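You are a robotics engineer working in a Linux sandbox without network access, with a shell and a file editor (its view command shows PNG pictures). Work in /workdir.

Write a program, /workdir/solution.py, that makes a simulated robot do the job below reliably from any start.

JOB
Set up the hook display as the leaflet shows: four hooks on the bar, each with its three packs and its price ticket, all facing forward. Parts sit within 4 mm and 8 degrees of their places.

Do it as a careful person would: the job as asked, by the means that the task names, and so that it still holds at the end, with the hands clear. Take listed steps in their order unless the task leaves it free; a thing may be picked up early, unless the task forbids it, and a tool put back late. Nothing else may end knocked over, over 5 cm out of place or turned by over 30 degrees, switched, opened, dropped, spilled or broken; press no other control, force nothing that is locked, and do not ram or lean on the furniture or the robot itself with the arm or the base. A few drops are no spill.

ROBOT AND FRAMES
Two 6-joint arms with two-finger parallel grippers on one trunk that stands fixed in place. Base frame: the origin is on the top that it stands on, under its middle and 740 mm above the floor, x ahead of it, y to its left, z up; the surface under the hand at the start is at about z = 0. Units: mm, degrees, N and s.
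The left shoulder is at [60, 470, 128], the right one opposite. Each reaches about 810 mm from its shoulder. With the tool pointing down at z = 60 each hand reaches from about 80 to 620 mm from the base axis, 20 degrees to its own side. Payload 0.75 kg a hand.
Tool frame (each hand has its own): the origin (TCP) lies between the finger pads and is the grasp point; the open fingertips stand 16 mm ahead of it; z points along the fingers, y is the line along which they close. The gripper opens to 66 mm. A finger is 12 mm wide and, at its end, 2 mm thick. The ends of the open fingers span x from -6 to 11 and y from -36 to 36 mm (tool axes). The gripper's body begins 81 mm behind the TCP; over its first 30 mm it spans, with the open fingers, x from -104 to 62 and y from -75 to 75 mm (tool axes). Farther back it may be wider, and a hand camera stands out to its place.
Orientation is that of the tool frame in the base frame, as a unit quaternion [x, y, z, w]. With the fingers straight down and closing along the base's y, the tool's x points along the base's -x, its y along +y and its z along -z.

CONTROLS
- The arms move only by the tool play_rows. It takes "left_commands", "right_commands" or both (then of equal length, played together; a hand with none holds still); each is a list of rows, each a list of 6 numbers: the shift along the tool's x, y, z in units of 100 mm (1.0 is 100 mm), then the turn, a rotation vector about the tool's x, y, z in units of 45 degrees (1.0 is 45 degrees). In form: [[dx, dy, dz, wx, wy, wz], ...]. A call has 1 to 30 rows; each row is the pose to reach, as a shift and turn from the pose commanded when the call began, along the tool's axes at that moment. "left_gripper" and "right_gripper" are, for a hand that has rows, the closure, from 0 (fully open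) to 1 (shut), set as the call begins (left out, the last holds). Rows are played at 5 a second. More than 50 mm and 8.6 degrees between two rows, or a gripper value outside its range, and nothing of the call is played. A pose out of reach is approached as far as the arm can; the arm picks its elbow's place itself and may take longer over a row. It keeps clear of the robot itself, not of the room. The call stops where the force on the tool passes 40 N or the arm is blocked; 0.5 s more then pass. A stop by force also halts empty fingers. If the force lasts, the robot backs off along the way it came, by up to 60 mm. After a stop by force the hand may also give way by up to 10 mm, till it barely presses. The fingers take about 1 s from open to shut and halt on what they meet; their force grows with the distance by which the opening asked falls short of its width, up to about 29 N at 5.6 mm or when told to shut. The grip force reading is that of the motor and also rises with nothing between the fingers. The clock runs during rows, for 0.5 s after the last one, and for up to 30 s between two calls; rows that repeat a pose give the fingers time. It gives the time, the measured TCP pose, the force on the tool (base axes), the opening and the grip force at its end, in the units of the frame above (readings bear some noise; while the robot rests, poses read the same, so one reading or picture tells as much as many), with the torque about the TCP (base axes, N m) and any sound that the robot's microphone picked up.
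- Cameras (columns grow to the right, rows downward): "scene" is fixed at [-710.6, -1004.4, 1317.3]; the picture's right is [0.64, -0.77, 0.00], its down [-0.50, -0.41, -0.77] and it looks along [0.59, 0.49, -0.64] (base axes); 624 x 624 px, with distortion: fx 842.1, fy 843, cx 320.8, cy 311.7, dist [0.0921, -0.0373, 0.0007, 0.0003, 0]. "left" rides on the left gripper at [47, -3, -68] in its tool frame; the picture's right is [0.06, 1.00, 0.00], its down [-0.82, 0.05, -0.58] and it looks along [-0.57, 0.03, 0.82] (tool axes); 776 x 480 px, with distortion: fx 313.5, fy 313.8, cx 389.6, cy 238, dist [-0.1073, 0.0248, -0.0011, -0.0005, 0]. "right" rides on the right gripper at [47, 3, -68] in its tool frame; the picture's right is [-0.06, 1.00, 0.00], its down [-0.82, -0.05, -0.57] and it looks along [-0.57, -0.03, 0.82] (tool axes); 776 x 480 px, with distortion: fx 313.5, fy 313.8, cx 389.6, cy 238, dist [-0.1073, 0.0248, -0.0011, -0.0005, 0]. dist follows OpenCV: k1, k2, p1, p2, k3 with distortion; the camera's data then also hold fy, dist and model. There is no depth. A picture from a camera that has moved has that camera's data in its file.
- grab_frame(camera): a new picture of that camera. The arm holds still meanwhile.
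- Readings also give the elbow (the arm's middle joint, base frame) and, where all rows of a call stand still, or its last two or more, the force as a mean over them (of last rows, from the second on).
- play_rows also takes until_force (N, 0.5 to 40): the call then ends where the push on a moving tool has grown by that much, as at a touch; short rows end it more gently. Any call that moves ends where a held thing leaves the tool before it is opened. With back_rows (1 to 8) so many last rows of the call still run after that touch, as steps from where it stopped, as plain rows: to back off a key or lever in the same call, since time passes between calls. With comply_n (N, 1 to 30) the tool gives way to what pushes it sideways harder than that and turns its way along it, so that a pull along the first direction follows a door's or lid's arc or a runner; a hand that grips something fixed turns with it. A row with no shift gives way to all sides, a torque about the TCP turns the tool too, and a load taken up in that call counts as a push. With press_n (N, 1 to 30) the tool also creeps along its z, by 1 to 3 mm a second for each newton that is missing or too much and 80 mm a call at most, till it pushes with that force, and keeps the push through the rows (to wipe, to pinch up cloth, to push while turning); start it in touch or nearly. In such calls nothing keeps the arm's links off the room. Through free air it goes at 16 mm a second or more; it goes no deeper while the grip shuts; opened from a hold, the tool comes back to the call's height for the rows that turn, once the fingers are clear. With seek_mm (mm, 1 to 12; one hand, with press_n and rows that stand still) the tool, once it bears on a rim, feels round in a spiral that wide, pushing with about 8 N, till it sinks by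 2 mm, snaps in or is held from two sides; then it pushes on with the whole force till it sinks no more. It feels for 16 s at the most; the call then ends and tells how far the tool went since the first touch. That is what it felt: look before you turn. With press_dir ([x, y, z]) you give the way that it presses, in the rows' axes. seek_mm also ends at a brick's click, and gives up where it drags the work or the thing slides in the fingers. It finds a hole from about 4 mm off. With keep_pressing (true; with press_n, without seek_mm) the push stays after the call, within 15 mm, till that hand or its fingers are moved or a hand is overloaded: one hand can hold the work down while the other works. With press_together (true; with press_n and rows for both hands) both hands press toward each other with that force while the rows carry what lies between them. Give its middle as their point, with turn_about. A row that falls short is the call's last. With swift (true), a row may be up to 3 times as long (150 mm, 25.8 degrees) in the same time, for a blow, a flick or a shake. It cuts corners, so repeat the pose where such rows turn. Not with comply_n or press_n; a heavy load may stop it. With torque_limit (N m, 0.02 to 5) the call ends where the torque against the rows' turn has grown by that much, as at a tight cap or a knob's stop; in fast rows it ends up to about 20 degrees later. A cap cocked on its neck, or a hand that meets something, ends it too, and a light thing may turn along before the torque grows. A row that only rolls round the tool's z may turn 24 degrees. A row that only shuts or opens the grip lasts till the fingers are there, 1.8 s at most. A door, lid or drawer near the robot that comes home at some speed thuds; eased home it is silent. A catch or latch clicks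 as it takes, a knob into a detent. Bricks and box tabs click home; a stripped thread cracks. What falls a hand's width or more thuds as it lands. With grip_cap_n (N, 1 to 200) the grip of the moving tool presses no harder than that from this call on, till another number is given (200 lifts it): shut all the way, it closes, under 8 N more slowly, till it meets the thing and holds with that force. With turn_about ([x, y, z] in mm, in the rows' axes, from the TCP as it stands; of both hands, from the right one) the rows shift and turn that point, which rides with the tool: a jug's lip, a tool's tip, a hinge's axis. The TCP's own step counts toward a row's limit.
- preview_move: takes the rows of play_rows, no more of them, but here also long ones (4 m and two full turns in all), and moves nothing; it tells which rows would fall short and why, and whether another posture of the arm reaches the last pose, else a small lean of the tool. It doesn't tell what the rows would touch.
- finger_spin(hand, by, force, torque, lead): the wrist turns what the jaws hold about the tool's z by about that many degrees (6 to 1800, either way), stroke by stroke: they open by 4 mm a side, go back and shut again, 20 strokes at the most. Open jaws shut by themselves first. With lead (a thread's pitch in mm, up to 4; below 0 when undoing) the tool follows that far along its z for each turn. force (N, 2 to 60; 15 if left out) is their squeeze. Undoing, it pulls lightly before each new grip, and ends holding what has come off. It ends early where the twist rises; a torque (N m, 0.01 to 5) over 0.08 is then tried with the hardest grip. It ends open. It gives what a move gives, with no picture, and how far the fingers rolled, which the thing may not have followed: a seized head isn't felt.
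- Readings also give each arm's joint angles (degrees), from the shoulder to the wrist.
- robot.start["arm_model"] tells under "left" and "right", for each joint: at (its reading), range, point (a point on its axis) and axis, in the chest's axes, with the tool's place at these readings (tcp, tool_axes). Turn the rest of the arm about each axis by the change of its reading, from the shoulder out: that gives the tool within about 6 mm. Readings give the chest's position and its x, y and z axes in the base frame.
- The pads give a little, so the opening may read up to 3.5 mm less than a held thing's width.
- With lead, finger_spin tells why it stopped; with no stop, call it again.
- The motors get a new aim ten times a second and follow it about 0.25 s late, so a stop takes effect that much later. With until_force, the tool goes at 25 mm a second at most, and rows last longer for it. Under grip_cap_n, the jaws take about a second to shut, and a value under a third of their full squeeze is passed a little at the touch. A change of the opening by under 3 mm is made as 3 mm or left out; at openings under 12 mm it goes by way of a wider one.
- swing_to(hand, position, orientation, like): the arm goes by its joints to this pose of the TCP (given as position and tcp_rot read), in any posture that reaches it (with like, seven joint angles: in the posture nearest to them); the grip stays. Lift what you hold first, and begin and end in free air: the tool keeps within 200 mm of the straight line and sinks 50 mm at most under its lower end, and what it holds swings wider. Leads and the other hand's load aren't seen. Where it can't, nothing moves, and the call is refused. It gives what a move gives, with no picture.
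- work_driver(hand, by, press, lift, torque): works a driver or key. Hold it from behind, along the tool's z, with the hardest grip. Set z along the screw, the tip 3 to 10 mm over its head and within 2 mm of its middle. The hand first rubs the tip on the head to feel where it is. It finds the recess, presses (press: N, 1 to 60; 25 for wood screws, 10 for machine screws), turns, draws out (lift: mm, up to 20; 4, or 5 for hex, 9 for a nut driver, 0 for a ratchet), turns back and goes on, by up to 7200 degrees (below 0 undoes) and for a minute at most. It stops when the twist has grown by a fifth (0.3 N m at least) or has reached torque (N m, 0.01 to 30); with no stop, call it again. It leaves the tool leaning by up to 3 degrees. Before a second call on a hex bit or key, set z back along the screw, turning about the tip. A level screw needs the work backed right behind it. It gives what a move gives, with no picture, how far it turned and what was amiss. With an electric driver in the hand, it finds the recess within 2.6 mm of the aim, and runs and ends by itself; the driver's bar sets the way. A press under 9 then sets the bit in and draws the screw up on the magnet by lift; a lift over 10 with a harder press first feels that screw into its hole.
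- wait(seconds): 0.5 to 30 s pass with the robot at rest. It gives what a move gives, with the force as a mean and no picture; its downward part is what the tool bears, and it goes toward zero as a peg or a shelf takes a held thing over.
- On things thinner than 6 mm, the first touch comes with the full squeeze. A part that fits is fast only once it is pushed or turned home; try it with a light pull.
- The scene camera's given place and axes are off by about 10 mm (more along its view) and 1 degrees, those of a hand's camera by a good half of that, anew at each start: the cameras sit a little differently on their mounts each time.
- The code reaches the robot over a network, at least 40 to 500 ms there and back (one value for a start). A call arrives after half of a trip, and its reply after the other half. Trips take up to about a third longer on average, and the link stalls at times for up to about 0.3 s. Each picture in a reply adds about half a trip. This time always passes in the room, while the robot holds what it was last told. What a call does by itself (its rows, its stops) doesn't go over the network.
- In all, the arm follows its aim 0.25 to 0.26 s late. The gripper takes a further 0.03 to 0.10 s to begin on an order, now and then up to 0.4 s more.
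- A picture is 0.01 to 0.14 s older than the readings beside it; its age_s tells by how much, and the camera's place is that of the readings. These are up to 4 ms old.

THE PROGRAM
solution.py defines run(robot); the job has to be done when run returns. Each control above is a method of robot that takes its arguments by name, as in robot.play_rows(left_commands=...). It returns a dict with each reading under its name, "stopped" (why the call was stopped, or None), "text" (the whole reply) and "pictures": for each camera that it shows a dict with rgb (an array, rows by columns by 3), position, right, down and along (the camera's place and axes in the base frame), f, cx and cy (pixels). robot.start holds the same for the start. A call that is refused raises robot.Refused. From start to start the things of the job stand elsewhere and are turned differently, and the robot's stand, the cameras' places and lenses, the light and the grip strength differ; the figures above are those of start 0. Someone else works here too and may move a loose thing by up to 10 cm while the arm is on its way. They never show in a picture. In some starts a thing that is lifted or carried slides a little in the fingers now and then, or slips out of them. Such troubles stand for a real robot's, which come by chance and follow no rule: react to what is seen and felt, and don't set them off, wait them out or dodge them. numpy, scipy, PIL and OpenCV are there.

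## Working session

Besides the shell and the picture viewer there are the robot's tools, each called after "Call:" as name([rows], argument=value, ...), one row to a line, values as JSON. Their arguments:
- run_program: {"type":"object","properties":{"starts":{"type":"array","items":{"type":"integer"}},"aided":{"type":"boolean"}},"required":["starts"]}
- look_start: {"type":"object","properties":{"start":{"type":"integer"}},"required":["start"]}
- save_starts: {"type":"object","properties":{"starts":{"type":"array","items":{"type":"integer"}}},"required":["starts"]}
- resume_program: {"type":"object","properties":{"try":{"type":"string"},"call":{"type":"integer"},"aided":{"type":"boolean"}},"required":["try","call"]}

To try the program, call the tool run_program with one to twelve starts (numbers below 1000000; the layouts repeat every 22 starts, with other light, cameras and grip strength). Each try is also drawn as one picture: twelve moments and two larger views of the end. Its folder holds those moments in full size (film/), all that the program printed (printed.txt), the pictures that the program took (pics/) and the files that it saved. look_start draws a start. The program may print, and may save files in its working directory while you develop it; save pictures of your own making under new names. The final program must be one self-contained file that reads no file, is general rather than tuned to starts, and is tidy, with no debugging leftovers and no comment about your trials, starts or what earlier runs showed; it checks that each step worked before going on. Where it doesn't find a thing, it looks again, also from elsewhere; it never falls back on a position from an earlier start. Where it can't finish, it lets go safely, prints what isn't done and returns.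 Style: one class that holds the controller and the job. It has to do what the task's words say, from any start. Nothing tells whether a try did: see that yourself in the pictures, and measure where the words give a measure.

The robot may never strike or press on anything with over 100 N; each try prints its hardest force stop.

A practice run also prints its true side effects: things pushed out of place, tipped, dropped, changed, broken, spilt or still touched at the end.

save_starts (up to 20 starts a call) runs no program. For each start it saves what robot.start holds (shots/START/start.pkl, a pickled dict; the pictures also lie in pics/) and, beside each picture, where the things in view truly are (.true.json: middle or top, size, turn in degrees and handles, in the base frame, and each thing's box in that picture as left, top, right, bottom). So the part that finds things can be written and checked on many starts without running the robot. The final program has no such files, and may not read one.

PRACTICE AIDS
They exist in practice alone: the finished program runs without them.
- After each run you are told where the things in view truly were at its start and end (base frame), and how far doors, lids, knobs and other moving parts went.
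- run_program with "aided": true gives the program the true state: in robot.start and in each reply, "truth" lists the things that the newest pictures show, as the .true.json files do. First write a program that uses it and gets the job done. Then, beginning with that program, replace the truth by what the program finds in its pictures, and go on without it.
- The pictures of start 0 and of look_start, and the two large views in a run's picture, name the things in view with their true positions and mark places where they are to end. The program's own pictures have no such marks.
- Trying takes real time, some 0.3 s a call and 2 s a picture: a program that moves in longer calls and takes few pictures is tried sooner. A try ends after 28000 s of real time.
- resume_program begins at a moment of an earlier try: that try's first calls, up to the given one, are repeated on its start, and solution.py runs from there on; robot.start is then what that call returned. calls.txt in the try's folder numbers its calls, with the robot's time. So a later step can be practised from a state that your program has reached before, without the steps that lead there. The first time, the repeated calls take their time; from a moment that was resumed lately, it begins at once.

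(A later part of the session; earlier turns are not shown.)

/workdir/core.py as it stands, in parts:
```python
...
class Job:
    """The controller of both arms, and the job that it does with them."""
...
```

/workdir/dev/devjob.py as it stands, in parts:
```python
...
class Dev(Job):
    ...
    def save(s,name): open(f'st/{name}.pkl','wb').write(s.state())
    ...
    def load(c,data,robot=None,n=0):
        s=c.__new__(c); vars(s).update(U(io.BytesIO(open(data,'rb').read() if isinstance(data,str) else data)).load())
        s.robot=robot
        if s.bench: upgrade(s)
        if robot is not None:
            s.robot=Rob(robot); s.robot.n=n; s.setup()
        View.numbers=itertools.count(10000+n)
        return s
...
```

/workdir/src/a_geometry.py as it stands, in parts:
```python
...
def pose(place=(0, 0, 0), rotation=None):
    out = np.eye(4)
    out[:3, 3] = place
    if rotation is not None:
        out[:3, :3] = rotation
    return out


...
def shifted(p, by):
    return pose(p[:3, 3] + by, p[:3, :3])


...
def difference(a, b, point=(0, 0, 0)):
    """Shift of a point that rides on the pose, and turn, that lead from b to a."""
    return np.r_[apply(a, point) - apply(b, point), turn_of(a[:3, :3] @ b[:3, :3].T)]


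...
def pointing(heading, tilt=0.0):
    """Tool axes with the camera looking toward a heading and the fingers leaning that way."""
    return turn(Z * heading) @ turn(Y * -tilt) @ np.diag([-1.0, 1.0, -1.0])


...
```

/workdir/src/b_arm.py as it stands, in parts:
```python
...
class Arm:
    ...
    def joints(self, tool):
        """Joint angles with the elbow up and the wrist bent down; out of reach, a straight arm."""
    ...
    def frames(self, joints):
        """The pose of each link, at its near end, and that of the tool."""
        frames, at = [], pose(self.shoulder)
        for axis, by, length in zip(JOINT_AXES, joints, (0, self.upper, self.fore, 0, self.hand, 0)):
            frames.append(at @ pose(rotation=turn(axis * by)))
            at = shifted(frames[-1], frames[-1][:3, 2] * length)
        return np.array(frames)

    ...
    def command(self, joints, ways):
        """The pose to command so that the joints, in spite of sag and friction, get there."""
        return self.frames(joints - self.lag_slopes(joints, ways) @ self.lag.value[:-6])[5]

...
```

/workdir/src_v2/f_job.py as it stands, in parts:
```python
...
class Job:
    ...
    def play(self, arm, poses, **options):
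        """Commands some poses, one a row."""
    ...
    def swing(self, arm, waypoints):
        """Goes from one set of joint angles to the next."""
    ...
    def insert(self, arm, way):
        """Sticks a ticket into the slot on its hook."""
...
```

```bash
cd /workdir && cat dev/devjob.py dev/stub.py dev/build.sh dev/sub.py dev/par.sh && cat dev/dry.py
```

```text
import sys,os; sys.path.insert(0,'/workdir/dev'); sys.path.insert(0,'/workdir')
os.environ['OPENBLAS_NUM_THREADS']='1'
import core
from core import *
from cal import draw, grid
import pickle,time,io,traceback
cv2.setNumThreads(1)
np.set_printoptions(suppress=True,linewidth=220,precision=1)
G={}
for k in [HOOKS,*PACKS.values(),*TICKETS.values()]:
    G['k'+str(k)]=k; G['s'+str(k)]=k.shape
for n,v in list(vars(core).items()):
    if isinstance(v,Shape): G.setdefault('g'+n,v)
for n,(sh,*_) in FIXTURES.items(): G['f'+n]=sh
for n,sh in FINGERS.items(): G['F%d'%n]=sh
IDS={id(v):k for k,v in G.items()}
class P(pickle.Pickler):
    def persistent_id(s,o): return IDS.get(id(o))
class U(pickle.Unpickler):
    def persistent_load(s,k): return G[k]
def light(v):
    if v is None: return None
    v=copy.copy(v); v.rgb=v.smooth=v.paint=v.valid=None; v._ridges={}; return v
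def rest_of(part):
    for k,rest in enumerate(part.kind.rests):
        for twin in (part.pose, part.pose @ HALF_TURN)[:2 if part.kind.colour else 1]:
            if angle(rest[2, :3], twin[2, :3]) < 4.5 and abs(rest[2, 3] - twin[2, 3]) < 8: return k
Bench.rest_of=staticmethod(rest_of)
def upgrade(s):
    s.bench.middle=X*(s.bench.origin[0]-215)
    for a in s.arms:
        a.limits=np.array([[-164,164],[-81.7,78.2],[9,155.7],[-164,164],[14,115],[-164,164.]])
    for p in s.bench.parts:
        for k,v in vars(Part(p.kind,p.pose)).items(): vars(p).setdefault(k,v)
class Rob:
    """counts calls"""
    def __init__(s,r): s.r=r; s.start=r.start; s.n=0; s.last=r.start; s.t=0; s.truth=r.start.get('truth')
    def __getattr__(s,k):
        def f(**kw):
            rep=getattr(s.r,k)(**kw); s.n+=1; s.t=rep.get('t',s.t); s.last=rep
            if rep.get('truth'): s.truth=rep['truth']
            if s.n==3: open('keys.txt','w').write(repr({k:v for k,v in rep.items() if k not in ('pictures','truth')}))
            extra=[l for l in rep.get('text','').split('\n') if any(w in l.lower() for w in ('sound','thud','click','heard','short','stop','fell'))]
            if extra or rep.get('stopped'): open('log.txt','a').write(f'[{s.n} t{s.t:.0f}] REPLY {rep.get("stopped")} {extra}\n')
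            return rep
        return f
class Dev(Job):
    def __init__(s,robot):
        Job.__init__(s,Rob(robot)); s.setup()
    def setup(s):
        s.f=open('log.txt','a'); s.t0=time.time(); os.makedirs('ov',exist_ok=True); os.makedirs('st',exist_ok=True)
    def log(s,*a):
        print(f'[{s.robot.n} t{s.robot.t:.0f} r{time.time()-s.t0:.0f} c{time.process_time():.0f}]',*a,file=s.f,flush=True)
    def state(s):
        views=[a.view for a in s.arms]
        for a in s.arms: a.view=light(a.view)
        b=io.BytesIO(); P(b).dump({k:v for k,v in vars(s).items() if k not in('robot','f','t0','pending')})
        for a,v in zip(s.arms,views): a.view=v
        return b.getvalue()
    def save(s,name): open(f'st/{name}.pkl','wb').write(s.state())
    @classmethod
    def load(c,data,robot=None,n=0):
        s=c.__new__(c); vars(s).update(U(io.BytesIO(open(data,'rb').read() if isinstance(data,str) else data)).load())
        s.robot=robot
        if s.bench: upgrade(s)
        if robot is not None:
            s.robot=Rob(robot); s.robot.n=n; s.setup()
        View.numbers=itertools.count(10000+n)
        return s
    def photograph(s,arm):
        st=s.state()
        v=Job.photograph(s,arm); pic=dict(s.robot.last['pictures'][arm.name])
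        pic['rgb']=cv2.imencode('.png',np.ascontiguousarray(pic['rgb']))[1]
        pickle.dump((arm.name,pic,st,s.robot.last.get('truth')),open(f'st/look{s.robot.n:04d}.pkl','wb'))
        return v
    def look(s,arm):
        before=list(s.bench.parts); g=arm.grip.tool if arm.load else None; t=time.process_time()
        v=Job.look(s,arm); B=s.bench
        msg=f'look {arm.name} {time.process_time()-t:.1f}s loc={int(v.located)} {difference(v.pose,v.anchor,v.pivot) if v.located else ""} unseen={B.unseen.sum():.0f}'
        if arm.load: msg+=f' inhand={difference(inverse(arm.grip.tool),inverse(g),g[:3,3])} w={arm.width}'
        for p in B.parts:
            if p not in before: msg+=f'\n     + {p.kind} {p.middle} rest={B.rest_of(p)} yaw={bearing(p.pose[:3,0]):.0f}'
        for p in before:
            if p not in B.parts: msg+=f'\n     - {p.kind} {p.middle}'
        s.log(msg)
        bodies=B.things()[:4]+[p for p in B.parts if p is not arm.load]
        im=draw(v,bodies,gain=1.3)
        if arm.load:
            w=copy.copy(v); w.pose=arm.tool@arm.mount; w.riders=v.riders[:3]; im=draw(w,[arm.load],im=im)
        cv2.putText(im,str(s.robot.n),(8,24),0,.8,(0,255,255),2)
        cv2.imwrite(f'ov/{s.robot.n:04d}.jpg',im,[1,88])
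        return v
    def settle(s,arm,tool,within,point=(0,0,0),touching=False):
        n=s.robot.n; m0=difference(tool,arm.tool,point)
        m=Job.settle(s,arm,tool,within,point,touching)
        s.log(f'  settle({within}) {m0} -> {difference(tool,arm.tool,point)} in {s.robot.n-n}'); return m
    def carry(s,arm,way,within,pace=10,touching=False):
        m=Job.carry(s,arm,way,within,pace,touching)
        s.log(f'  carry to {way[-1][:3,3]} miss {m} F={np.array(s.robot.last.get(arm.name+"_contact_force",0))}'); return m
    def next_move(s,slots):
        t=time.process_time(); m=Job.next_move(s,slots)
        if m is None: s.log('NO MOVE for',[x.name for x in slots],'missing',list(map(str,s.bench.missing())))
        else:
            st=m.stations[0]
            s.log(f'MOVE {m.arm.name} {m.part.kind} {m.part.middle} -> {st.slot.name if st.slot else st.way[-1][:3,3]} cost {m.cost:.1f} approach {m.grip.tool[:3,2].round(1)} closing {m.grip.tool[:3,1].round(1)} plan {time.process_time()-t:.1f}s')
        return m
    def take(s,arm,part,grip):
        Job.take(s,arm,part,grip); s.log('  took',part.kind,'w',arm.width); s.save(f'{s.robot.n:04d}')
    def put(s,arm,station):
        p=arm.load; Job.put(s,arm,station)
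        s.log('  PUT',p.kind,p.middle,'err',difference(p.pose,p.slot.nominal if p.slot else station.way[-1],p.shape.middle),'seen',p.seen==arm.view.number,s.true_of(p))
    def true_of(s,p):
        T=s.robot.last.get('truth')
        if not T: return ''
        t=min(T,key=lambda t:np.linalg.norm(t['centre']-p.middle)); return f"| true {t['name']} {t['centre']} yaw {t['yaw']} tilt {t.get('tilt')}"
    def advance(s):
        s.save(f'{s.robot.n:04d}')
        try: return Job.advance(s)
        except Setback as e:
            s.log('SETBACK',e); raise
    def get_ready(s):
        ok=Job.get_ready(s); s.log('ready',ok,s.bench and s.bench.origin,[difference(a.mount,a.stated_mount) for a in s.arms]); return ok
import sys; sys.path.insert(0,'/workdir/dev')
from devjob import *
def run(robot):
    j=Dev(robot)
    try: j.run()
    except Exception:
        j.log(traceback.format_exc()); print('crash')
#!/bin/bash
cd /workdir; cat src/*.py > core.py
def sub(f,a,b):
    f='/workdir/src/'+f if '/' not in f else f
    s=open(f).read(); assert s.count(a)==1,(f,a,s.count(a)); open(f,'w').write(s.replace(a,b))

def block(f,start,end,new):
    f='/workdir/src/'+f if '/' not in f else f
    s=open(f).read(); assert s.count(start)==1,(start,s.count(start)); i=s.index(start); j=s.index(end,i+1) if end else len(s)
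    open(f,'w').write(s[:i]+new+s[j:])
#!/bin/bash
# par.sh script args... : runs script once per arg, two at a time
s=$1; shift; printf '%s\n' "$@" | xargs -P2 -I{} sh -c "python $s {} > /workdir/tmp/par_\$(echo {} | tr ' /' '__').txt 2>&1"; for a in "$@"; do cat "/workdir/tmp/par_$(echo $a | tr ' /' '__').txt"; done
# dry.py layout [-v]: planner dry run on a surveyed state (no pictures, perfect motion)
from devjob import *
import replay,glob
class Dry(Dev):
    def log(s,*a):
        s.lines.append(f'[c{time.process_time():.0f}] '+' '.join(map(str,a)))
        if '-v' in sys.argv: print(s.lines[-1],flush=True)
    def save(s,n): pass
    def survey(s): pass
    def play(s,arm,poses,**o): return {}
    def follow(s,arm,path,touching=False):
        arm.read=arm.frames(path[-1])[5]; s.rows+=len(path)+5
        if arm.load: arm.load.pose=arm.tool@inverse(arm.grip.tool)
    def set_fingers(s,arm,w,squeeze=200): arm.width=w or s.cur.least+1; s.rows+=8
    def look(s,arm):
        for p in s.bench.parts: p.seen=arm.view.number
        s.nl+=1
        return arm.view
    def take(s,arm,part,grip): s.cur=grip; Job.take(s,arm,part,grip)
    def next_move(s,slots):
        open(f'tmp/dry_last{s.L}.pkl','wb').write(s.state())
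        m=Dev.next_move(s,slots)
        if m is None: raise SystemExit
        s.nm+=1; s.worst=max(s.worst,m.cost)
        if s.nm>48: raise SystemExit
        return m
    put=Job.put; settle=Job.settle; carry=Job.carry
def state(L):
    f=glob.glob(f'runs/01[34]_start{L+22}/st/surveyed.pkl')
    if f: return f[0]
    f=f'tmp/L{L}.pkl'
    if not os.path.exists(f):
        j=replay.replay(f'011_start{L}'); del j.photograph; open(f,'wb').write(j.state())
    return f
def dry(L):
    s=Dry.load(state(L)); s.robot=replay.Fake(); s.rows=s.nl=s.nm=s.worst=0; s.lines=[]; s.L=L
    s.bench.steps=display_slots(s.bench.origin); s.bench.slots=sum(s.bench.steps,[])
    try: s.work()
    except SystemExit: pass
    open(f'tmp/dry{L}.txt','w').write('\n'.join(s.lines))
    print(L,'moves',s.nm,'rows',s.rows,'looks',s.nl,'cpu %.0f'%time.process_time(),'undone',[x.name for x in s.bench.slots if not x.filled][:3],'parts',len(s.bench.parts))
if __name__=='__main__': dry(int(sys.argv[1]))
```

```bash
cd /workdir && for s in 5 28 30; do echo == $s; awk '/MOVE.*ticket/{p=1} p' runs/018_start$s/log.txt | grep -E "MOVE|settle\(0.6|carry to.* 22[89]\.|carry to.* 2(19|20)\." | cut -c1-170 | sed 's/ r[0-9]* c[0-9]*//; s/approach.*//' ; done | head -90
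```

```text
== 5
[592 t1146] MOVE right green ticket [ 414.1 -519.8   26.5] -> green ticket cost 1.0 
[612 t1177]   settle(0.6) [ 0.6 -0.5  0.9 -0.4 -0.1  0.1] -> [-0.3  0.2 -0.3 -0.3  0.6 -0.2] in 5
[620 t1185]   settle(0.6) [-0.4 -0.6  1.4  0.2 -0.2 -0.1] -> [-0.6  0.5  1.1  0.5 -0.3 -0.1] in 5
[623 t1188]   settle(0.6) [ 0.4 -0.   0.4 -0.6 -0.2  0. ] -> [ 0.4 -0.   0.4 -0.6 -0.2  0. ] in 0
[628 t1195] MOVE right blue ticket [ 414.3 -424.    26.3] -> blue ticket cost 0.7 
[653 t1230]   settle(0.6) [ 0.5 -1.5  1.5 -0.7  0.  -0.9] -> [-0.1  0.4 -0.1 -0.3 -0.2 -0. ] in 5
[654 t1231]   carry to [436.9 -61.8 228.5] miss [-0.8 -0.1 -3.8] F=[5.2 3.8 4.4]
[661 t1238]   settle(0.6) [ 0.   0.4  1.   1.1 -0.1  0.7] -> [-1.5 -0.2  0.5  1.   0.3  0.7] in 5
[662 t1240]   carry to [436.9 -61.8 228.5] miss [ 0.5 -0.6 -0.1] F=[4.6 4.5 3.1]
[663 t1242]   carry to [436.9 -61.8 219.5] miss [ 0.5 -0.4 -0.5] F=[7.2 4.6 2.8]
[666 t1245] MOVE right red ticket [ 470.4 -520.2   26.3] -> red ticket cost 0.4 
[690 t1278]   settle(0.6) [ 0.4 -0.2  1.8 -1.2 -0.1  0.1] -> [-0.4 -0.4  0.8 -1.2  0.1 -0. ] in 5
[695 t1285] MOVE right yellow ticket [ 470.4 -424.3   25.9] -> yellow ticket cost 0.3 
[714 t1312]   settle(0.6) [ 0.2  0.4  1.5 -0.1 -0.   0.2] -> [ 0.4 -0.4 -0.1 -0.3 -0.1  0. ] in 5
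[715 t1313]   carry to [ 437.3 -241.7  228.3] miss [ 0.6 -0.1 -2.5] F=[4.9 2.9 2.5]
[716 t1315]   carry to [ 437.3 -241.7  219.3] miss [ 1.  -0.8 -0.6] F=[5.7 3.  2.3]
[747 t1386] NO MOVE for ['yellow pack 1'] missing ['yellow pack']
== 28
[675 t1328] MOVE right green ticket [ 357.3 -480.6   26.7] -> green ticket cost 0.8 
[702 t1368]   settle(0.6) [ 0.1 -1.5  0.8 -1.9 -0.1  0.9] -> [ 1.   2.  -1.2 -1.   0.3  0.2] in 5
[703 t1370]   carry to [379.   66.6 228.6] miss [ 0.  -0.4 -0.6] F=[-4.9 -5.8 -3. ]
[704 t1372]   carry to [379.   66.6 219.6] miss [-0.  -0.7 -0.6] F=[5.8 9.2 3.2]
[707 t1375] MOVE right blue ticket [ 357.9 -385.2   26.9] -> blue ticket cost 0.5 
[731 t1409]   settle(0.6) [ 0.6  0.6 -0.2  0.  -0.8 -0.6] -> [ 1.2  1.  -1.8  0.1 -0.8 -0.6] in 5
[732 t1411]   carry to [378.8 -22.2 228.9] miss [-0.3 -0.4 -0.6] F=[5.5 5.6 5.4]
[733 t1413]   carry to [378.8 -22.2 219.9] miss [-0.6 -0.4 -4.1] F=[5.5 6.7 6.5]
[736 t1416] MOVE right red ticket [ 414.  -480.9   26.7] -> red ticket cost 0.3 
[760 t1450]   settle(0.6) [-0.1 -0.5 -0.7  0.  -0.2  0.6] -> [ 0.1  0.2  0.1  0.3 -0.1 -0. ] in 5
[761 t1452]   carry to [ 378.8 -111.7  228.7] miss [-0.2  0.2  0.7] F=[4.7 5.2 3. ]
[762 t1454]   carry to [ 378.8 -111.7  219.7] miss [-0.5  0.4 -1.5] F=[5.8 5.4 4.4]
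[765 t1457] MOVE right yellow ticket [ 414.  -385.1   26.2] -> yellow ticket cost 0.2 
[790 t1490]   settle(0.6) [-0.5 -1.3 -0.2  0.  -0.1 -0.1] -> [-0.3 -0.8  0.1  0.2 -0.1  0.1] in 5
== 30
[856 t1593] MOVE right green ticket [ 418.6 -324.6   27.4] -> red ticket cost 1.9 
[879 t1624]   settle(0.6) [ 0.3 -1.2  0.7  0.  -1.1  0. ] -> [-0.   1.2  0.1  0.9 -0.2 -0.6] in 5
[880 t1626]   carry to [439.6  43.7 229.1] miss [ 0.4 -0.3  0.6] F=[7.1 6.3 1.6]
[881 t1628]   carry to [439.6  43.7 220.1] miss [-0.  -0.7 -1.3] F=[6.8 5.6 2.2]
[884 t1630] MOVE left green ticket [439.2  44.4 231.5] -> green ticket cost 0.9 
[904 t1660]   settle(0.6) [ 0.3  0.3  0.8  0.1 -1.  -0. ] -> [-0.4  0.  -0.7 -0.2 -0.9  0. ] in 5
[905 t1661]   carry to [439.8 223.1 228.7] miss [-0.4 -0.  -5.4] F=[ 3.3 -1.4  5.1]
[912 t1667]   settle(0.6) [-0.4  1.7  0.5  1.2  1.1 -0.1] -> [-0.1  0.6  0.6  0.9  1.   0.1] in 5
[913 t1669]   carry to [439.8 223.1 228.7] miss [-0.8  0.3 -5.2] F=[-2.4  1.8  2.2]
[922 t1677]   settle(0.6) [-1.1  0.2  0.8 -0.9 -0.1 -0.1] -> [ 0.   0.5  0.1 -0.7 -0.4  0.2] in 2
[923 t1678]   carry to [439.8 223.1 228.7] miss [ 0.   1.  -2.6] F=[ 3.9 -3.   2.1]
[935 t1689]   settle(0.6) [ 0.4 -2.7 -1.1 -0.1 -0.8  0.1] -> [-0.4 -0.5  0.5  0.7 -0.9  0.1] in 5
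[936 t1690]   carry to [439.8 223.1 228.7] miss [-1.  -0.5 -4.8] F=[ 4.9 -1.8  4.7]
[942 t1696]   settle(0.6) [ 0.5 -0.1 -0.2  0.9 -0.1 -0.1] -> [-0.2  0.2 -0.3  1.   0.   0.1] in 4
[943 t1697]   carry to [439.8 223.1 228.7] miss [-0.6 -0.1 -5. ] F=[-0.9  0.8  7. ]
[951 t1704]   settle(0.6) [-1.3  3.1  3.5 -0.6  1.3  0.4] -> [ 0.   0.2  0.6 -1.2  0.5 -0.5] in 5
[952 t1706]   carry to [439.8 223.1 228.7] miss [0.3 2.2 0.7] F=[-0.4 -0.5  1.8]
[953 t1708]   carry to [439.8 223.1 219.7] miss [ 0.2  2.4 -2.8] F=[ 3.3 -2.7  3.2]
[956 t1710] MOVE right blue ticket [ 419.  -227.9   27.3] -> red ticket cost 2.5 
[977 t1741]   settle(0.6) [ 0.3 -0.4  0.3 -0.4 -0.9 -0.4] -> [ 0.7 -0.7  0.8 -0.4 -0.5 -0.9] in 5
[978 t1743]   carry to [439.6  43.7 229.1] miss [-1.1  0.  -1.9] F=[6.  6.  2.4]
[979 t1745]   carry to [439.6  43.7 220.1] miss [ 0.2 -0.9 -3.2] F=[7.4 8.6 2.8]
[982 t1748] MOVE left blue ticket [439.   44.  234.2] -> blue ticket cost 1.0 
[1001 t1775]   settle(0.6) [ 0.2  2.4  0.6  2.1 -0.3 -0.2] -> [ 0.1  0.  -0.2  1.3 -0.1  0.2] in 4
[1002 t1778]   carry to [439.9 133.2 228.3] miss [ 1.   2.  -0.9] F=[-1.1 -0.1 -0.6]
[1003 t1779]   carry to [439.9 133.2 219.3] miss [ 0.8  2.1 -3.5] F=[ 5.7 -5.3  3.9]
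[1006 t1782] MOVE right red ticket [ 475.3 -324.6   27.2] -> red ticket cost 2.0 
[1028 t1814]   settle(0.6) [-0.7  1.8  1.3 -2.4  0.1 -0.3] -> [-0.7 -0.  -1.6 -3.1 -0.  -0. ] in 5
[1029 t1817]   carry to [439.6  43.7 229.1] miss [-1.6  1.2 -4.6] F=[-5.5 -5.  -1.3]
[1037 t1824]   settle(0.6) [-0.4  2.   1.2  0.2  0.8 -0.2] -> [ 0.4 -0.   1.7 -0.3  0.   0.1] in 5
[1038 t1825]   carry to [439.6  43.7 229.1] miss [ 0.4 -1.  -3.4] F=[-0.6 -0.9  4.4]
[1045 t1831]   settle(0.6) [-0.5  1.9  0.1 -1.   0.4 -0.2] -> [-0.8  0.2 -0.2 -1.4  0.9 -0.6] in 5
[1046 t1833]   carry to [439.6  43.7 229.1] miss [-1.3  1.9 -2.4] F=[-6.5 -5.5 -2.9]
[1047 t1835]   carry to [439.6  43.7 220.1] miss [ -1.6   2.1 -10. ] F=[5.1 2.7 5.1]
[1050 t1838] MOVE right yellow ticket [ 474.7 -228.6   27.3] -> yellow ticket cost 0.7 
[1070 t1867]   settle(0.6) [ 0.3 -1.3 -0.7 -0.9 -0.6 -0. ] -> [ 1.6  0.6 -0.4 -0.5 -0.5 -0.4] in 5
[1071 t1869]   carry to [440.4 -45.2 229.3] miss [-0.8  0.3 -4.5] F=[5.  2.6 4.7]
[1083 t1879]   settle(0.6) [-0.8 -0.2 -0.1 -0.3 -0.  -0.2] -> [ 0.8  0.2  1.  -0.2 -0.6  0. ] in 5
[1084 t1881]   carry to [440.4 -45.2 229.3] miss [ 0.6  0.  -1.3] F=[4.8 4.4 2.7]
[1085 t1883]   carry to [440.4 -45.2 220.3] miss [ 0.6 -0.5 -1.7] F=[6.7 5.4 3.4]
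```

```bash
cd /workdir && ls runs | tr '\n' ' ' | cut -c1-1500; cat > solution.py <<'E'
import sys; sys.path.insert(0,'/workdir/dev')
from devjob import *
def run(robot):
    j=Job(robot); arm=j.arms[0]
    j.swing(arm,[arm.parked])
    q0=arm.joints(pose((430,170,330),pointing(0,20)))
    for k in range(4): j.swing(arm,[q0+j.dice.normal(size=6)*4])
    j.swing(arm,[q0])
    c0=arm.joints(arm.command(arm.angles,np.zeros(6))); rec=[]
    seq=np.r_[np.arange(0,2,.06),np.arange(2,-2,-.06),np.arange(-2,2,.2),np.arange(2,-2,-.2),np.arange(-2,2.1,.5),np.arange(2,-2,-.5)]
    for d in seq:
        rep=j.play(arm,[arm.frames(c0+d)[5]])
        rec.append(np.r_[d,arm.angles-q0,rep['left_joint angles']])
    np.save('rec.npy',rec)
E
```

```text
002_start1 004_start0 005_start0 006_start0 007_start0 007_start10 007_start4 008_start0 008_start10 008_start4 009_start0 009_start10 010_start0 010_start4 011_start0 011_start14 011_start16 011_start18 011_start19 011_start4 012_start0 012_start2 013_start23 013_start24 013_start25 013_start27 013_start28 013_start29 013_start30 013_start31 014_start32 014_start33 014_start34 014_start35 014_start37 014_start39 014_start42 014_start43 015_start0 015_start5 016_start10 017_start10 018_start0 018_start28 018_start30 018_start5 019_start0 020_start0 
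```

Call:
run_program(starts=[0,5], aided=true)

```text
start 0: the program ran to its end; ended at 189 s after 164 calls; force stops 0; side effects: none; picture: runs/021_start0/film.png
truly, at the start (base frame, mm): display hook middle [604.0, 237.0, 23.0], turned -105.0 degrees; green price ticket middle [412.0, -428.0, 27.0], turned -90.0 degrees; scourer pack middle [70.0, -324.0, 52.0], turned -51.0 degrees; scourer pack middle [161.0, -34.0, 52.0], turned -92.0 degrees; scourer pack middle [202.0, -127.0, 52.0], turned 69.0 degrees; display hook middle [269.0, 310.0, 23.0], turned 23.0 degrees; blue price ticket middle [412.0, -332.0, 27.0], turned -90.0 degrees; rim block pack middle [361.0, 434.0, 62.0], turned 140.0 degrees; rim block pack middle [339.0, 0.0, 62.0], turned 133.0 degrees; rim block pack middle [259.0, 432.0, 62.0], turned 94.0 degrees; display hook middle [77.0, 172.0, 23.0], turned -74.0 degrees; red price ticket middle [468.0, -428.0, 27.0], turned -90.0 degrees; lint sheet pack middle [248.0, -274.0, 67.0], turned -112.0 degrees; lint sheet pack middle [153.0, 322.0, 67.0], turned -76.0 degrees; lint sheet pack middle [425.0, 407.0, 67.0], turned 55.0 degrees; display hook middle [302.0, 99.0, 23.0], turned 38.0 degrees
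truly, at the end (base frame, mm): display hook middle [604.0, 237.0, 23.0], turned -105.0 degrees; green price ticket middle [412.0, -428.0, 27.0], turned -90.0 degrees; scourer pack middle [70.0, -324.0, 52.0], turned -51.0 degrees; scourer pack middle [161.0, -34.0, 52.0], turned -92.0 degrees; scourer pack middle [202.0, -127.0, 52.0], turned 69.0 degrees; display hook middle [269.0, 310.0, 23.0], turned 23.0 degrees; blue price ticket middle [412.0, -332.0, 27.0], turned -90.0 degrees; rim block pack middle [361.0, 434.0, 62.0], turned 140.0 degrees; rim block pack middle [339.0, 0.0, 62.0], turned 133.0 degrees; rim block pack middle [259.0, 432.0, 62.0], turned 94.0 degrees; display hook middle [77.0, 172.0, 23.0], turned -74.0 degrees; red price ticket middle [468.0, -428.0, 27.0], turned -90.0 degrees; lint sheet pack middle [248.0, -274.0, 67.0], turned -112.0 degrees; lint sheet pack middle [153.0, 322.0, 67.0], turned -76.0 degrees; lint sheet pack middle [425.0, 407.0, 67.0], turned 55.0 degrees; display hook middle [302.0, 99.0, 23.0], turned 38.0 degrees

start 5: the program ran to its end; ended at 164 s after 164 calls; force stops 0; side effects: none; picture: runs/021_start5/film.png
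truly, at the start (base frame, mm): display hook middle [247.0, 404.0, 23.0], turned -88.0 degrees; green price ticket middle [412.0, -528.0, 27.0], turned -90.0 degrees; scourer pack middle [224.0, -148.0, 52.0], turned -170.0 degrees; scourer pack middle [118.0, -44.0, 52.0], turned -22.0 degrees; scourer pack middle [284.0, -595.0, 52.0], turned -10.0 degrees; display hook middle [393.0, 335.0, 23.0], turned 50.0 degrees; blue price ticket middle [412.0, -432.0, 27.0], turned -90.0 degrees; rim block pack middle [357.0, -69.0, 62.0], turned -13.0 degrees; rim block pack middle [395.0, -192.0, 62.0], turned -170.0 degrees; rim block pack middle [268.0, -29.0, 62.0], turned 86.0 degrees; display hook middle [319.0, 35.0, 23.0], turned -173.0 degrees; red price ticket middle [468.0, -528.0, 27.0], turned -90.0 degrees; lint sheet pack middle [226.0, -534.0, 67.0], turned -1.0 degrees; lint sheet pack middle [511.0, 264.0, 67.0], turned 80.0 degrees; lint sheet pack middle [328.0, 204.0, 67.0], turned -85.0 degrees; display hook middle [633.0, 442.0, 23.0], turned 134.0 degrees
truly, at the end (base frame, mm): display hook middle [247.0, 404.0, 23.0], turned -88.0 degrees; green price ticket middle [412.0, -528.0, 27.0], turned -90.0 degrees; scourer pack middle [224.0, -148.0, 52.0], turned -170.0 degrees; scourer pack middle [118.0, -44.0, 52.0], turned -22.0 degrees; scourer pack middle [284.0, -595.0, 52.0], turned -10.0 degrees; display hook middle [393.0, 335.0, 23.0], turned 50.0 degrees; blue price ticket middle [412.0, -432.0, 27.0], turned -90.0 degrees; rim block pack middle [357.0, -69.0, 62.0], turned -13.0 degrees; rim block pack middle [395.0, -192.0, 62.0], turned -170.0 degrees; rim block pack middle [268.0, -29.0, 62.0], turned 86.0 degrees; display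 hook middle [319.0, 35.0, 23.0], turned -173.0 degrees; red price ticket middle [468.0, -528.0, 27.0], turned -90.0 degrees; lint sheet pack middle [226.0, -534.0, 67.0], turned -1.0 degrees; lint sheet pack middle [511.0, 264.0, 67.0], turned 80.0 degrees; lint sheet pack middle [328.0, 204.0, 67.0], turned -85.0 degrees; display hook middle [633.0, 442.0, 23.0], turned 134.0 degrees
```

```bash
cd /workdir && cat > tmp/pl.py <<'E'
import numpy as np,cv2
im=np.full((2*330,6*300,3),255,np.uint8)
for r,s in enumerate((0,5)):
    R=np.load(f'runs/021_start{s}/rec.npy')
    for j in range(6):
        o=np.array([j*300+150,r*330+165])
        for y in np.arange(-1,1.1,.25): cv2.line(im,tuple(o+[-140,int(-y*150)]),tuple(o+[140,int(-y*150)]),(225,225,225))
        P=(np.c_[R[:,0]*65,-(R[:,0]-R[:,1+j])*150]+o).astype(int)
        for k in range(len(P)-1):
            c=(0,0,255) if k<101 else (255,0,0) if k<141 else (0,150,0)
            cv2.line(im,tuple(P[k]),tuple(P[k+1]),c); cv2.circle(im,tuple(P[k+1]),2,c,-1)
cv2.imwrite('tmp/m.png',im)
E
python tmp/pl.py
```

```text
(no output)
```

View /workdir/tmp/m.png

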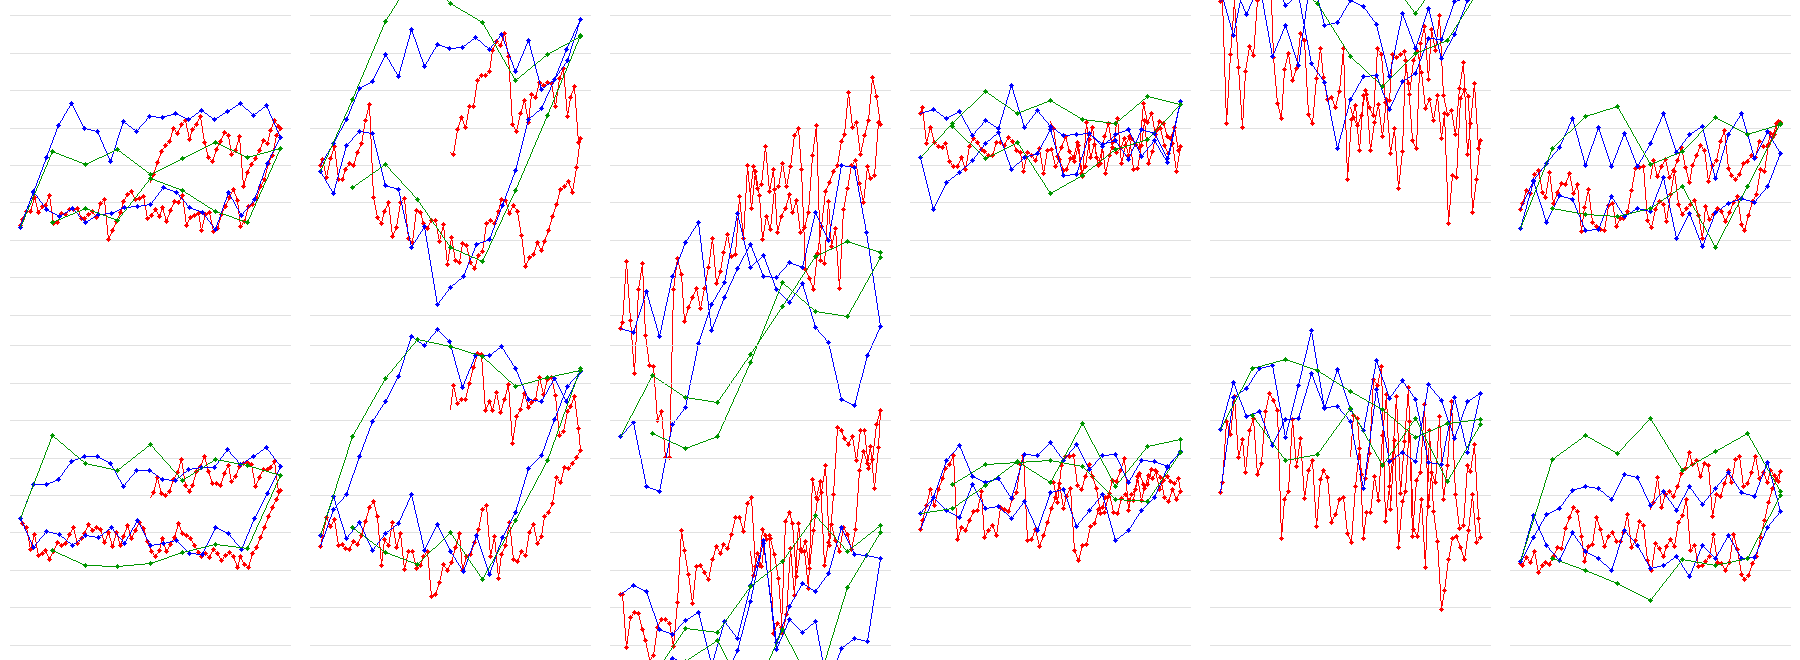

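```bash
cd /workdir && python -c "
import numpy as np
np.set_printoptions(suppress=True,linewidth=200,precision=2)
R=np.load('runs/021_start5/rec.npy')
J=R[:,7:][:,[0,1,3,4,5,6]]
print(J[0])
print(np.c_[R[20:56,0],R[20:56,1:7]-R[0,1:7],J[20:56]-J[0]])
print(((R[:,1:7]-J)).std(0))
"
```

```text
[ 44.8  18.1  47.1 -14.1  99.5  40.5]
[[ 1.2   0.99  1.19  1.14  1.39  1.53  0.94 -1.    1.2   1.2  -1.3   1.6  -1.  ]
 [ 1.26  1.16  1.22  1.08  1.34  1.36  1.07 -1.2   1.2   1.2  -1.2   1.3  -1.  ]
 [ 1.32  1.18  1.26  1.25  1.37  1.49  0.98 -1.2   1.3   1.2  -1.3   1.6  -1.1 ]
 [ 1.38  1.18  1.17  1.39  1.33  1.12  1.02 -1.2   1.3   1.2  -1.3   1.3  -1.1 ]
 [ 1.44  1.22  1.34  1.29  1.46  1.73  1.29 -1.2   1.4   1.3  -1.5   1.7  -1.4 ]
 [ 1.5   1.27  1.3   1.39  1.52  1.56  1.32 -1.2   1.4   1.3  -1.5   1.6  -1.4 ]
 [ 1.56  1.34  1.35  1.55  1.47  1.19  1.31 -1.3   1.4   1.6  -1.5   1.3  -1.4 ]
 [ 1.62  1.55  1.53  1.48  1.55  1.87  1.26 -1.5   1.7   1.4  -1.5   2.   -1.4 ]
 [ 1.68  1.55  1.86  1.15  1.73  2.16  1.47 -1.5   1.9   1.2  -1.7   2.2  -1.5 ]
 [ 1.74  1.56  1.89  1.07  1.73  2.2   1.49 -1.5   1.9   1.2  -1.7   2.1  -1.5 ]
 [ 1.8   1.61  1.81  1.22  1.76  1.86  1.62 -1.6   1.8   1.3  -1.8   1.9  -1.6 ]
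 [ 1.86  1.67  1.84  1.16  1.85  1.96  1.6  -1.7   1.9   1.3  -1.8   1.9  -1.6 ]
 [ 1.92  1.69  1.84  1.5   1.93  1.84  1.69 -1.7   1.9   1.4  -1.9   2.   -1.8 ]
 [ 1.98  1.94  2.11  1.29  1.96  2.39  1.79 -1.9   2.1   1.4  -1.9   2.4  -1.8 ]
 [ 2.    1.95  2.27  1.06  2.06  2.54  1.75 -1.9   2.1   1.4  -2.    2.4  -1.8 ]
 [ 1.94  1.95  2.26  1.1   2.06  2.51  1.74 -1.9   2.1   1.4  -2.    2.4  -1.8 ]
 [ 1.88  1.95  2.24  1.27  1.93  2.13  1.74 -1.9   2.2   1.4  -1.9   2.1  -1.8 ]
 [ 1.82  1.95  2.21  1.27  1.95  2.31  1.77 -1.9   2.2   1.4  -1.9   2.3  -1.8 ]
 [ 1.76  1.96  2.15  0.96  1.86  2.45  1.83 -1.9   2.2   0.9  -1.8   2.6  -1.8 ]
 [ 1.7   1.97  2.19  0.89  1.67  2.31  1.88 -1.9   2.2   0.9  -1.7   2.3  -1.9 ]
 [ 1.64  1.98  2.1   1.03  1.57  2.18  1.95 -1.9   2.2   0.9  -1.6   2.3  -1.9 ]
 [ 1.58  1.96  2.21  0.82  1.56  2.13  1.94 -1.9   2.2   0.9  -1.5   2.1  -1.9 ]
 [ 1.52  1.99  2.21  0.81  1.48  2.21  1.96 -1.9   2.2   0.9  -1.5   2.2  -1.9 ]
 [ 1.46  1.91  2.18  0.71  1.5   2.35  1.92 -1.9   2.2   0.7  -1.5   2.4  -1.9 ]
 [ 1.4   1.8   2.25  0.6   1.52  2.42  1.83 -1.8   2.2   0.7  -1.4   2.4  -1.8 ]
 [ 1.34  1.81  2.24  0.52  1.3   1.91  1.6  -1.8   2.2   0.8  -1.3   1.8  -1.7 ]
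 [ 1.28  1.67  2.05  0.91  1.41  1.65  1.44 -1.7   2.2   0.8  -1.3   1.8  -1.6 ]
 [ 1.22  1.59  2.04  1.18  1.34  1.05  1.57 -1.6   2.1   1.2  -1.2   1.1  -1.6 ]
 [ 1.16  1.55  2.13  0.59  1.24  1.9   1.56 -1.5   2.1   0.7  -1.2   1.9  -1.6 ]
 [ 1.1   1.52  2.05  0.71  1.21  1.39  1.46 -1.5   2.1   0.7  -1.1   1.5  -1.5 ]
 [ 1.04  1.42  2.05  0.7   1.25  1.58  1.39 -1.4   2.1   0.7  -1.1   1.7  -1.4 ]
 [ 0.98  1.33  1.98  0.85  1.18  1.47  1.14 -1.3   2.1   0.7  -1.1   1.7  -1.3 ]
 [ 0.92  1.32  1.67  1.04  1.    0.69  1.23 -1.3   1.8   0.8  -0.9   0.9  -1.3 ]
 [ 0.86  1.23  1.77  0.8   0.97  1.09  1.2  -1.2   1.8   0.9  -0.9   1.1  -1.3 ]
 [ 0.8   1.2   1.77  0.8   0.97  1.1   1.17 -1.2   1.8   0.9  -0.9   1.1  -1.2 ]
 [ 0.74  1.11  1.87  0.55  0.93  1.35  1.12 -1.1   1.8   0.8  -0.9   1.2  -1.2 ]]
[2.21 0.06 0.11 2.22 0.09 2.18]
```

```bash
cd /workdir && cat > solution.py <<'E'
import sys; sys.path.insert(0,'/workdir/dev')
from devjob import *
def run(robot):
    j=Job(robot); arm=j.arms[0]
    j.swing(arm,[arm.parked])
    q0=arm.joints(pose((430,170,330),pointing(0,20)))
    for k in range(4): j.swing(arm,[q0+j.dice.normal(size=6)*4])
    j.swing(arm,[q0]); rec=[]; a0,r0=arm.aim,arm.read
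    def step(tag,goal,n=1):
        rep=j.play(arm,[goal]*n)
        rec.append(np.r_[tag,arm.joints(arm.aim)-arm.joints(a0),np.array(rep['left_joint angles'])[[0,1,3,4,5,6]]*[-1,1,1,-1,1,-1],difference(arm.aim,a0),difference(arm.read,r0)])
    for k in range(12): step(0,arm.aim)
    for k in range(16): step(1,shifted(arm.aim,X*.01))
    for k in range(25): step(2,shifted(arm.aim,X*.3))
    for k in range(25): step(3,shifted(arm.aim,X*.3),3)
    for k in range(25): step(4,arm.frames(arm.joints(arm.aim)+[0,0,0,0,.1,0])[5])
    for k in range(25): step(5,arm.frames(arm.joints(arm.aim)+[0,.1,0,0,0,0])[5])
    np.save('rec.npy',rec); print(rep_text(robot))
def rep_text(robot): return robot.wait(seconds=1)['text'][:600]
E
```

```text
(no output)
```

Call:
run_program(starts=[5], aided=true)

```text
start 5: the program ran to its end; ended at 145 s after 135 calls; force stops 0; side effects: none; picture: runs/022_start5/film.png
truly, at the start (base frame, mm): display hook middle [247.0, 404.0, 23.0], turned -88.0 degrees; green price ticket middle [412.0, -528.0, 27.0], turned -90.0 degrees; scourer pack middle [224.0, -148.0, 52.0], turned -170.0 degrees; scourer pack middle [118.0, -44.0, 52.0], turned -22.0 degrees; scourer pack middle [284.0, -595.0, 52.0], turned -10.0 degrees; display hook middle [393.0, 335.0, 23.0], turned 50.0 degrees; blue price ticket middle [412.0, -432.0, 27.0], turned -90.0 degrees; rim block pack middle [357.0, -69.0, 62.0], turned -13.0 degrees; rim block pack middle [395.0, -192.0, 62.0], turned -170.0 degrees; rim block pack middle [268.0, -29.0, 62.0], turned 86.0 degrees; display hook middle [319.0, 35.0, 23.0], turned -173.0 degrees; red price ticket middle [468.0, -528.0, 27.0], turned -90.0 degrees; lint sheet pack middle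 [226.0, -534.0, 67.0], turned -1.0 degrees; lint sheet pack middle [511.0, 264.0, 67.0], turned 80.0 degrees; lint sheet pack middle [328.0, 204.0, 67.0], turned -85.0 degrees; display hook middle [633.0, 442.0, 23.0], turned 134.0 degrees
truly, at the end (base frame, mm): display hook middle [247.0, 404.0, 23.0], turned -88.0 degrees; green price ticket middle [412.0, -528.0, 27.0], turned -90.0 degrees; scourer pack middle [224.0, -148.0, 52.0], turned -170.0 degrees; scourer pack middle [118.0, -44.0, 52.0], turned -22.0 degrees; scourer pack middle [284.0, -595.0, 52.0], turned -10.0 degrees; display hook middle [393.0, 335.0, 23.0], turned 50.0 degrees; blue price ticket middle [412.0, -432.0, 27.0], turned -90.0 degrees; rim block pack middle [357.0, -69.0, 62.0], turned -13.0 degrees; rim block pack middle [395.0, -192.0, 62.0], turned -170.0 degrees; rim block pack middle [268.0, -29.0, 62.0], turned 86.0 degrees; display hook middle [319.0, 35.0, 23.0], turned -173.0 degrees; red price ticket middle [468.0, -528.0, 27.0], turned -90.0 degrees; lint sheet pack middle [226.0, -534.0, 67.0], turned -1.0 degrees; lint sheet pack middle [511.0, 264.0, 67.0], turned 80.0 degrees; lint sheet pack middle [328.0, 204.0, 67.0], turned -85.0 degrees; display hook middle [633.0, 442.0, 23.0], turned 134.0 degrees
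t: 145.0
left_position: [439.3, 168.9, 315.6]
left_tcp_rot: [0.001, 0.989, 0.02, 0.145]
left_contact_force: [-0.4, 0.4, 0.8]
left_mean force: [-0.32, 0.15, 0.88]
left_wrist_torque: [0.06, 0.05, -0.03]
left_gripper_width: 66.1
left_gripper_force: 0.1
left_joint angles: [43.8, 23.6, 0.0, 41.3, -13.6, 104.1, 39.1]
left_elbow: [185.9, 349.0, 379.2]
right_position: [288.1, -303.4, 308.5]
right_tcp_rot: [-0.002, 1.0, -0.005, -0.009]
right_contact_force: [-0.2, -0.5, 0.0]
right_mean force: [-0.4, -0.3, -0.51]
right_wrist_torque: [0.02, -0.02, -0.02]
right_gripper_width: 66.1
right_gripper_force: 0.1
```

```bash
cd /workdir && cat > tmp/pl.py <<'E'
import numpy as np,cv2
R=np.load('runs/022_start5/rec.npy'); R[:,7:13]-=R[0,7:13]
im=np.full((6*160,1500,3),255,np.uint8)
for side,(a,b) in enumerate(((1,7),(13,19))):
  for j in range(6):
    lo=min(R[:,a+j].min(),R[:,b+j].min()); hi=max(R[:,a+j].max(),R[:,b+j].max(),lo+1.5)
    for col,c in ((a,(255,0,0)),(b,(0,0,255))):
        P=np.c_[np.arange(len(R))*5.5+20+750*side,j*160+150-(R[:,col+j]-lo)/(hi-lo)*140].astype(np.int32)
        cv2.polylines(im,[P],False,c)
    cv2.putText(im,'%.1f'%(hi-lo),(750*side+5,j*160+15),0,.5,(0,0,0))
  for k in np.flatnonzero(np.diff(R[:,0])): cv2.line(im,(int(k*5.5+20+750*side),0),(int(k*5.5+20+750*side),960),(200,200,200))
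cv2.imwrite('tmp/m.png',im)
E
python tmp/pl.py
```

```text
(no output)
```

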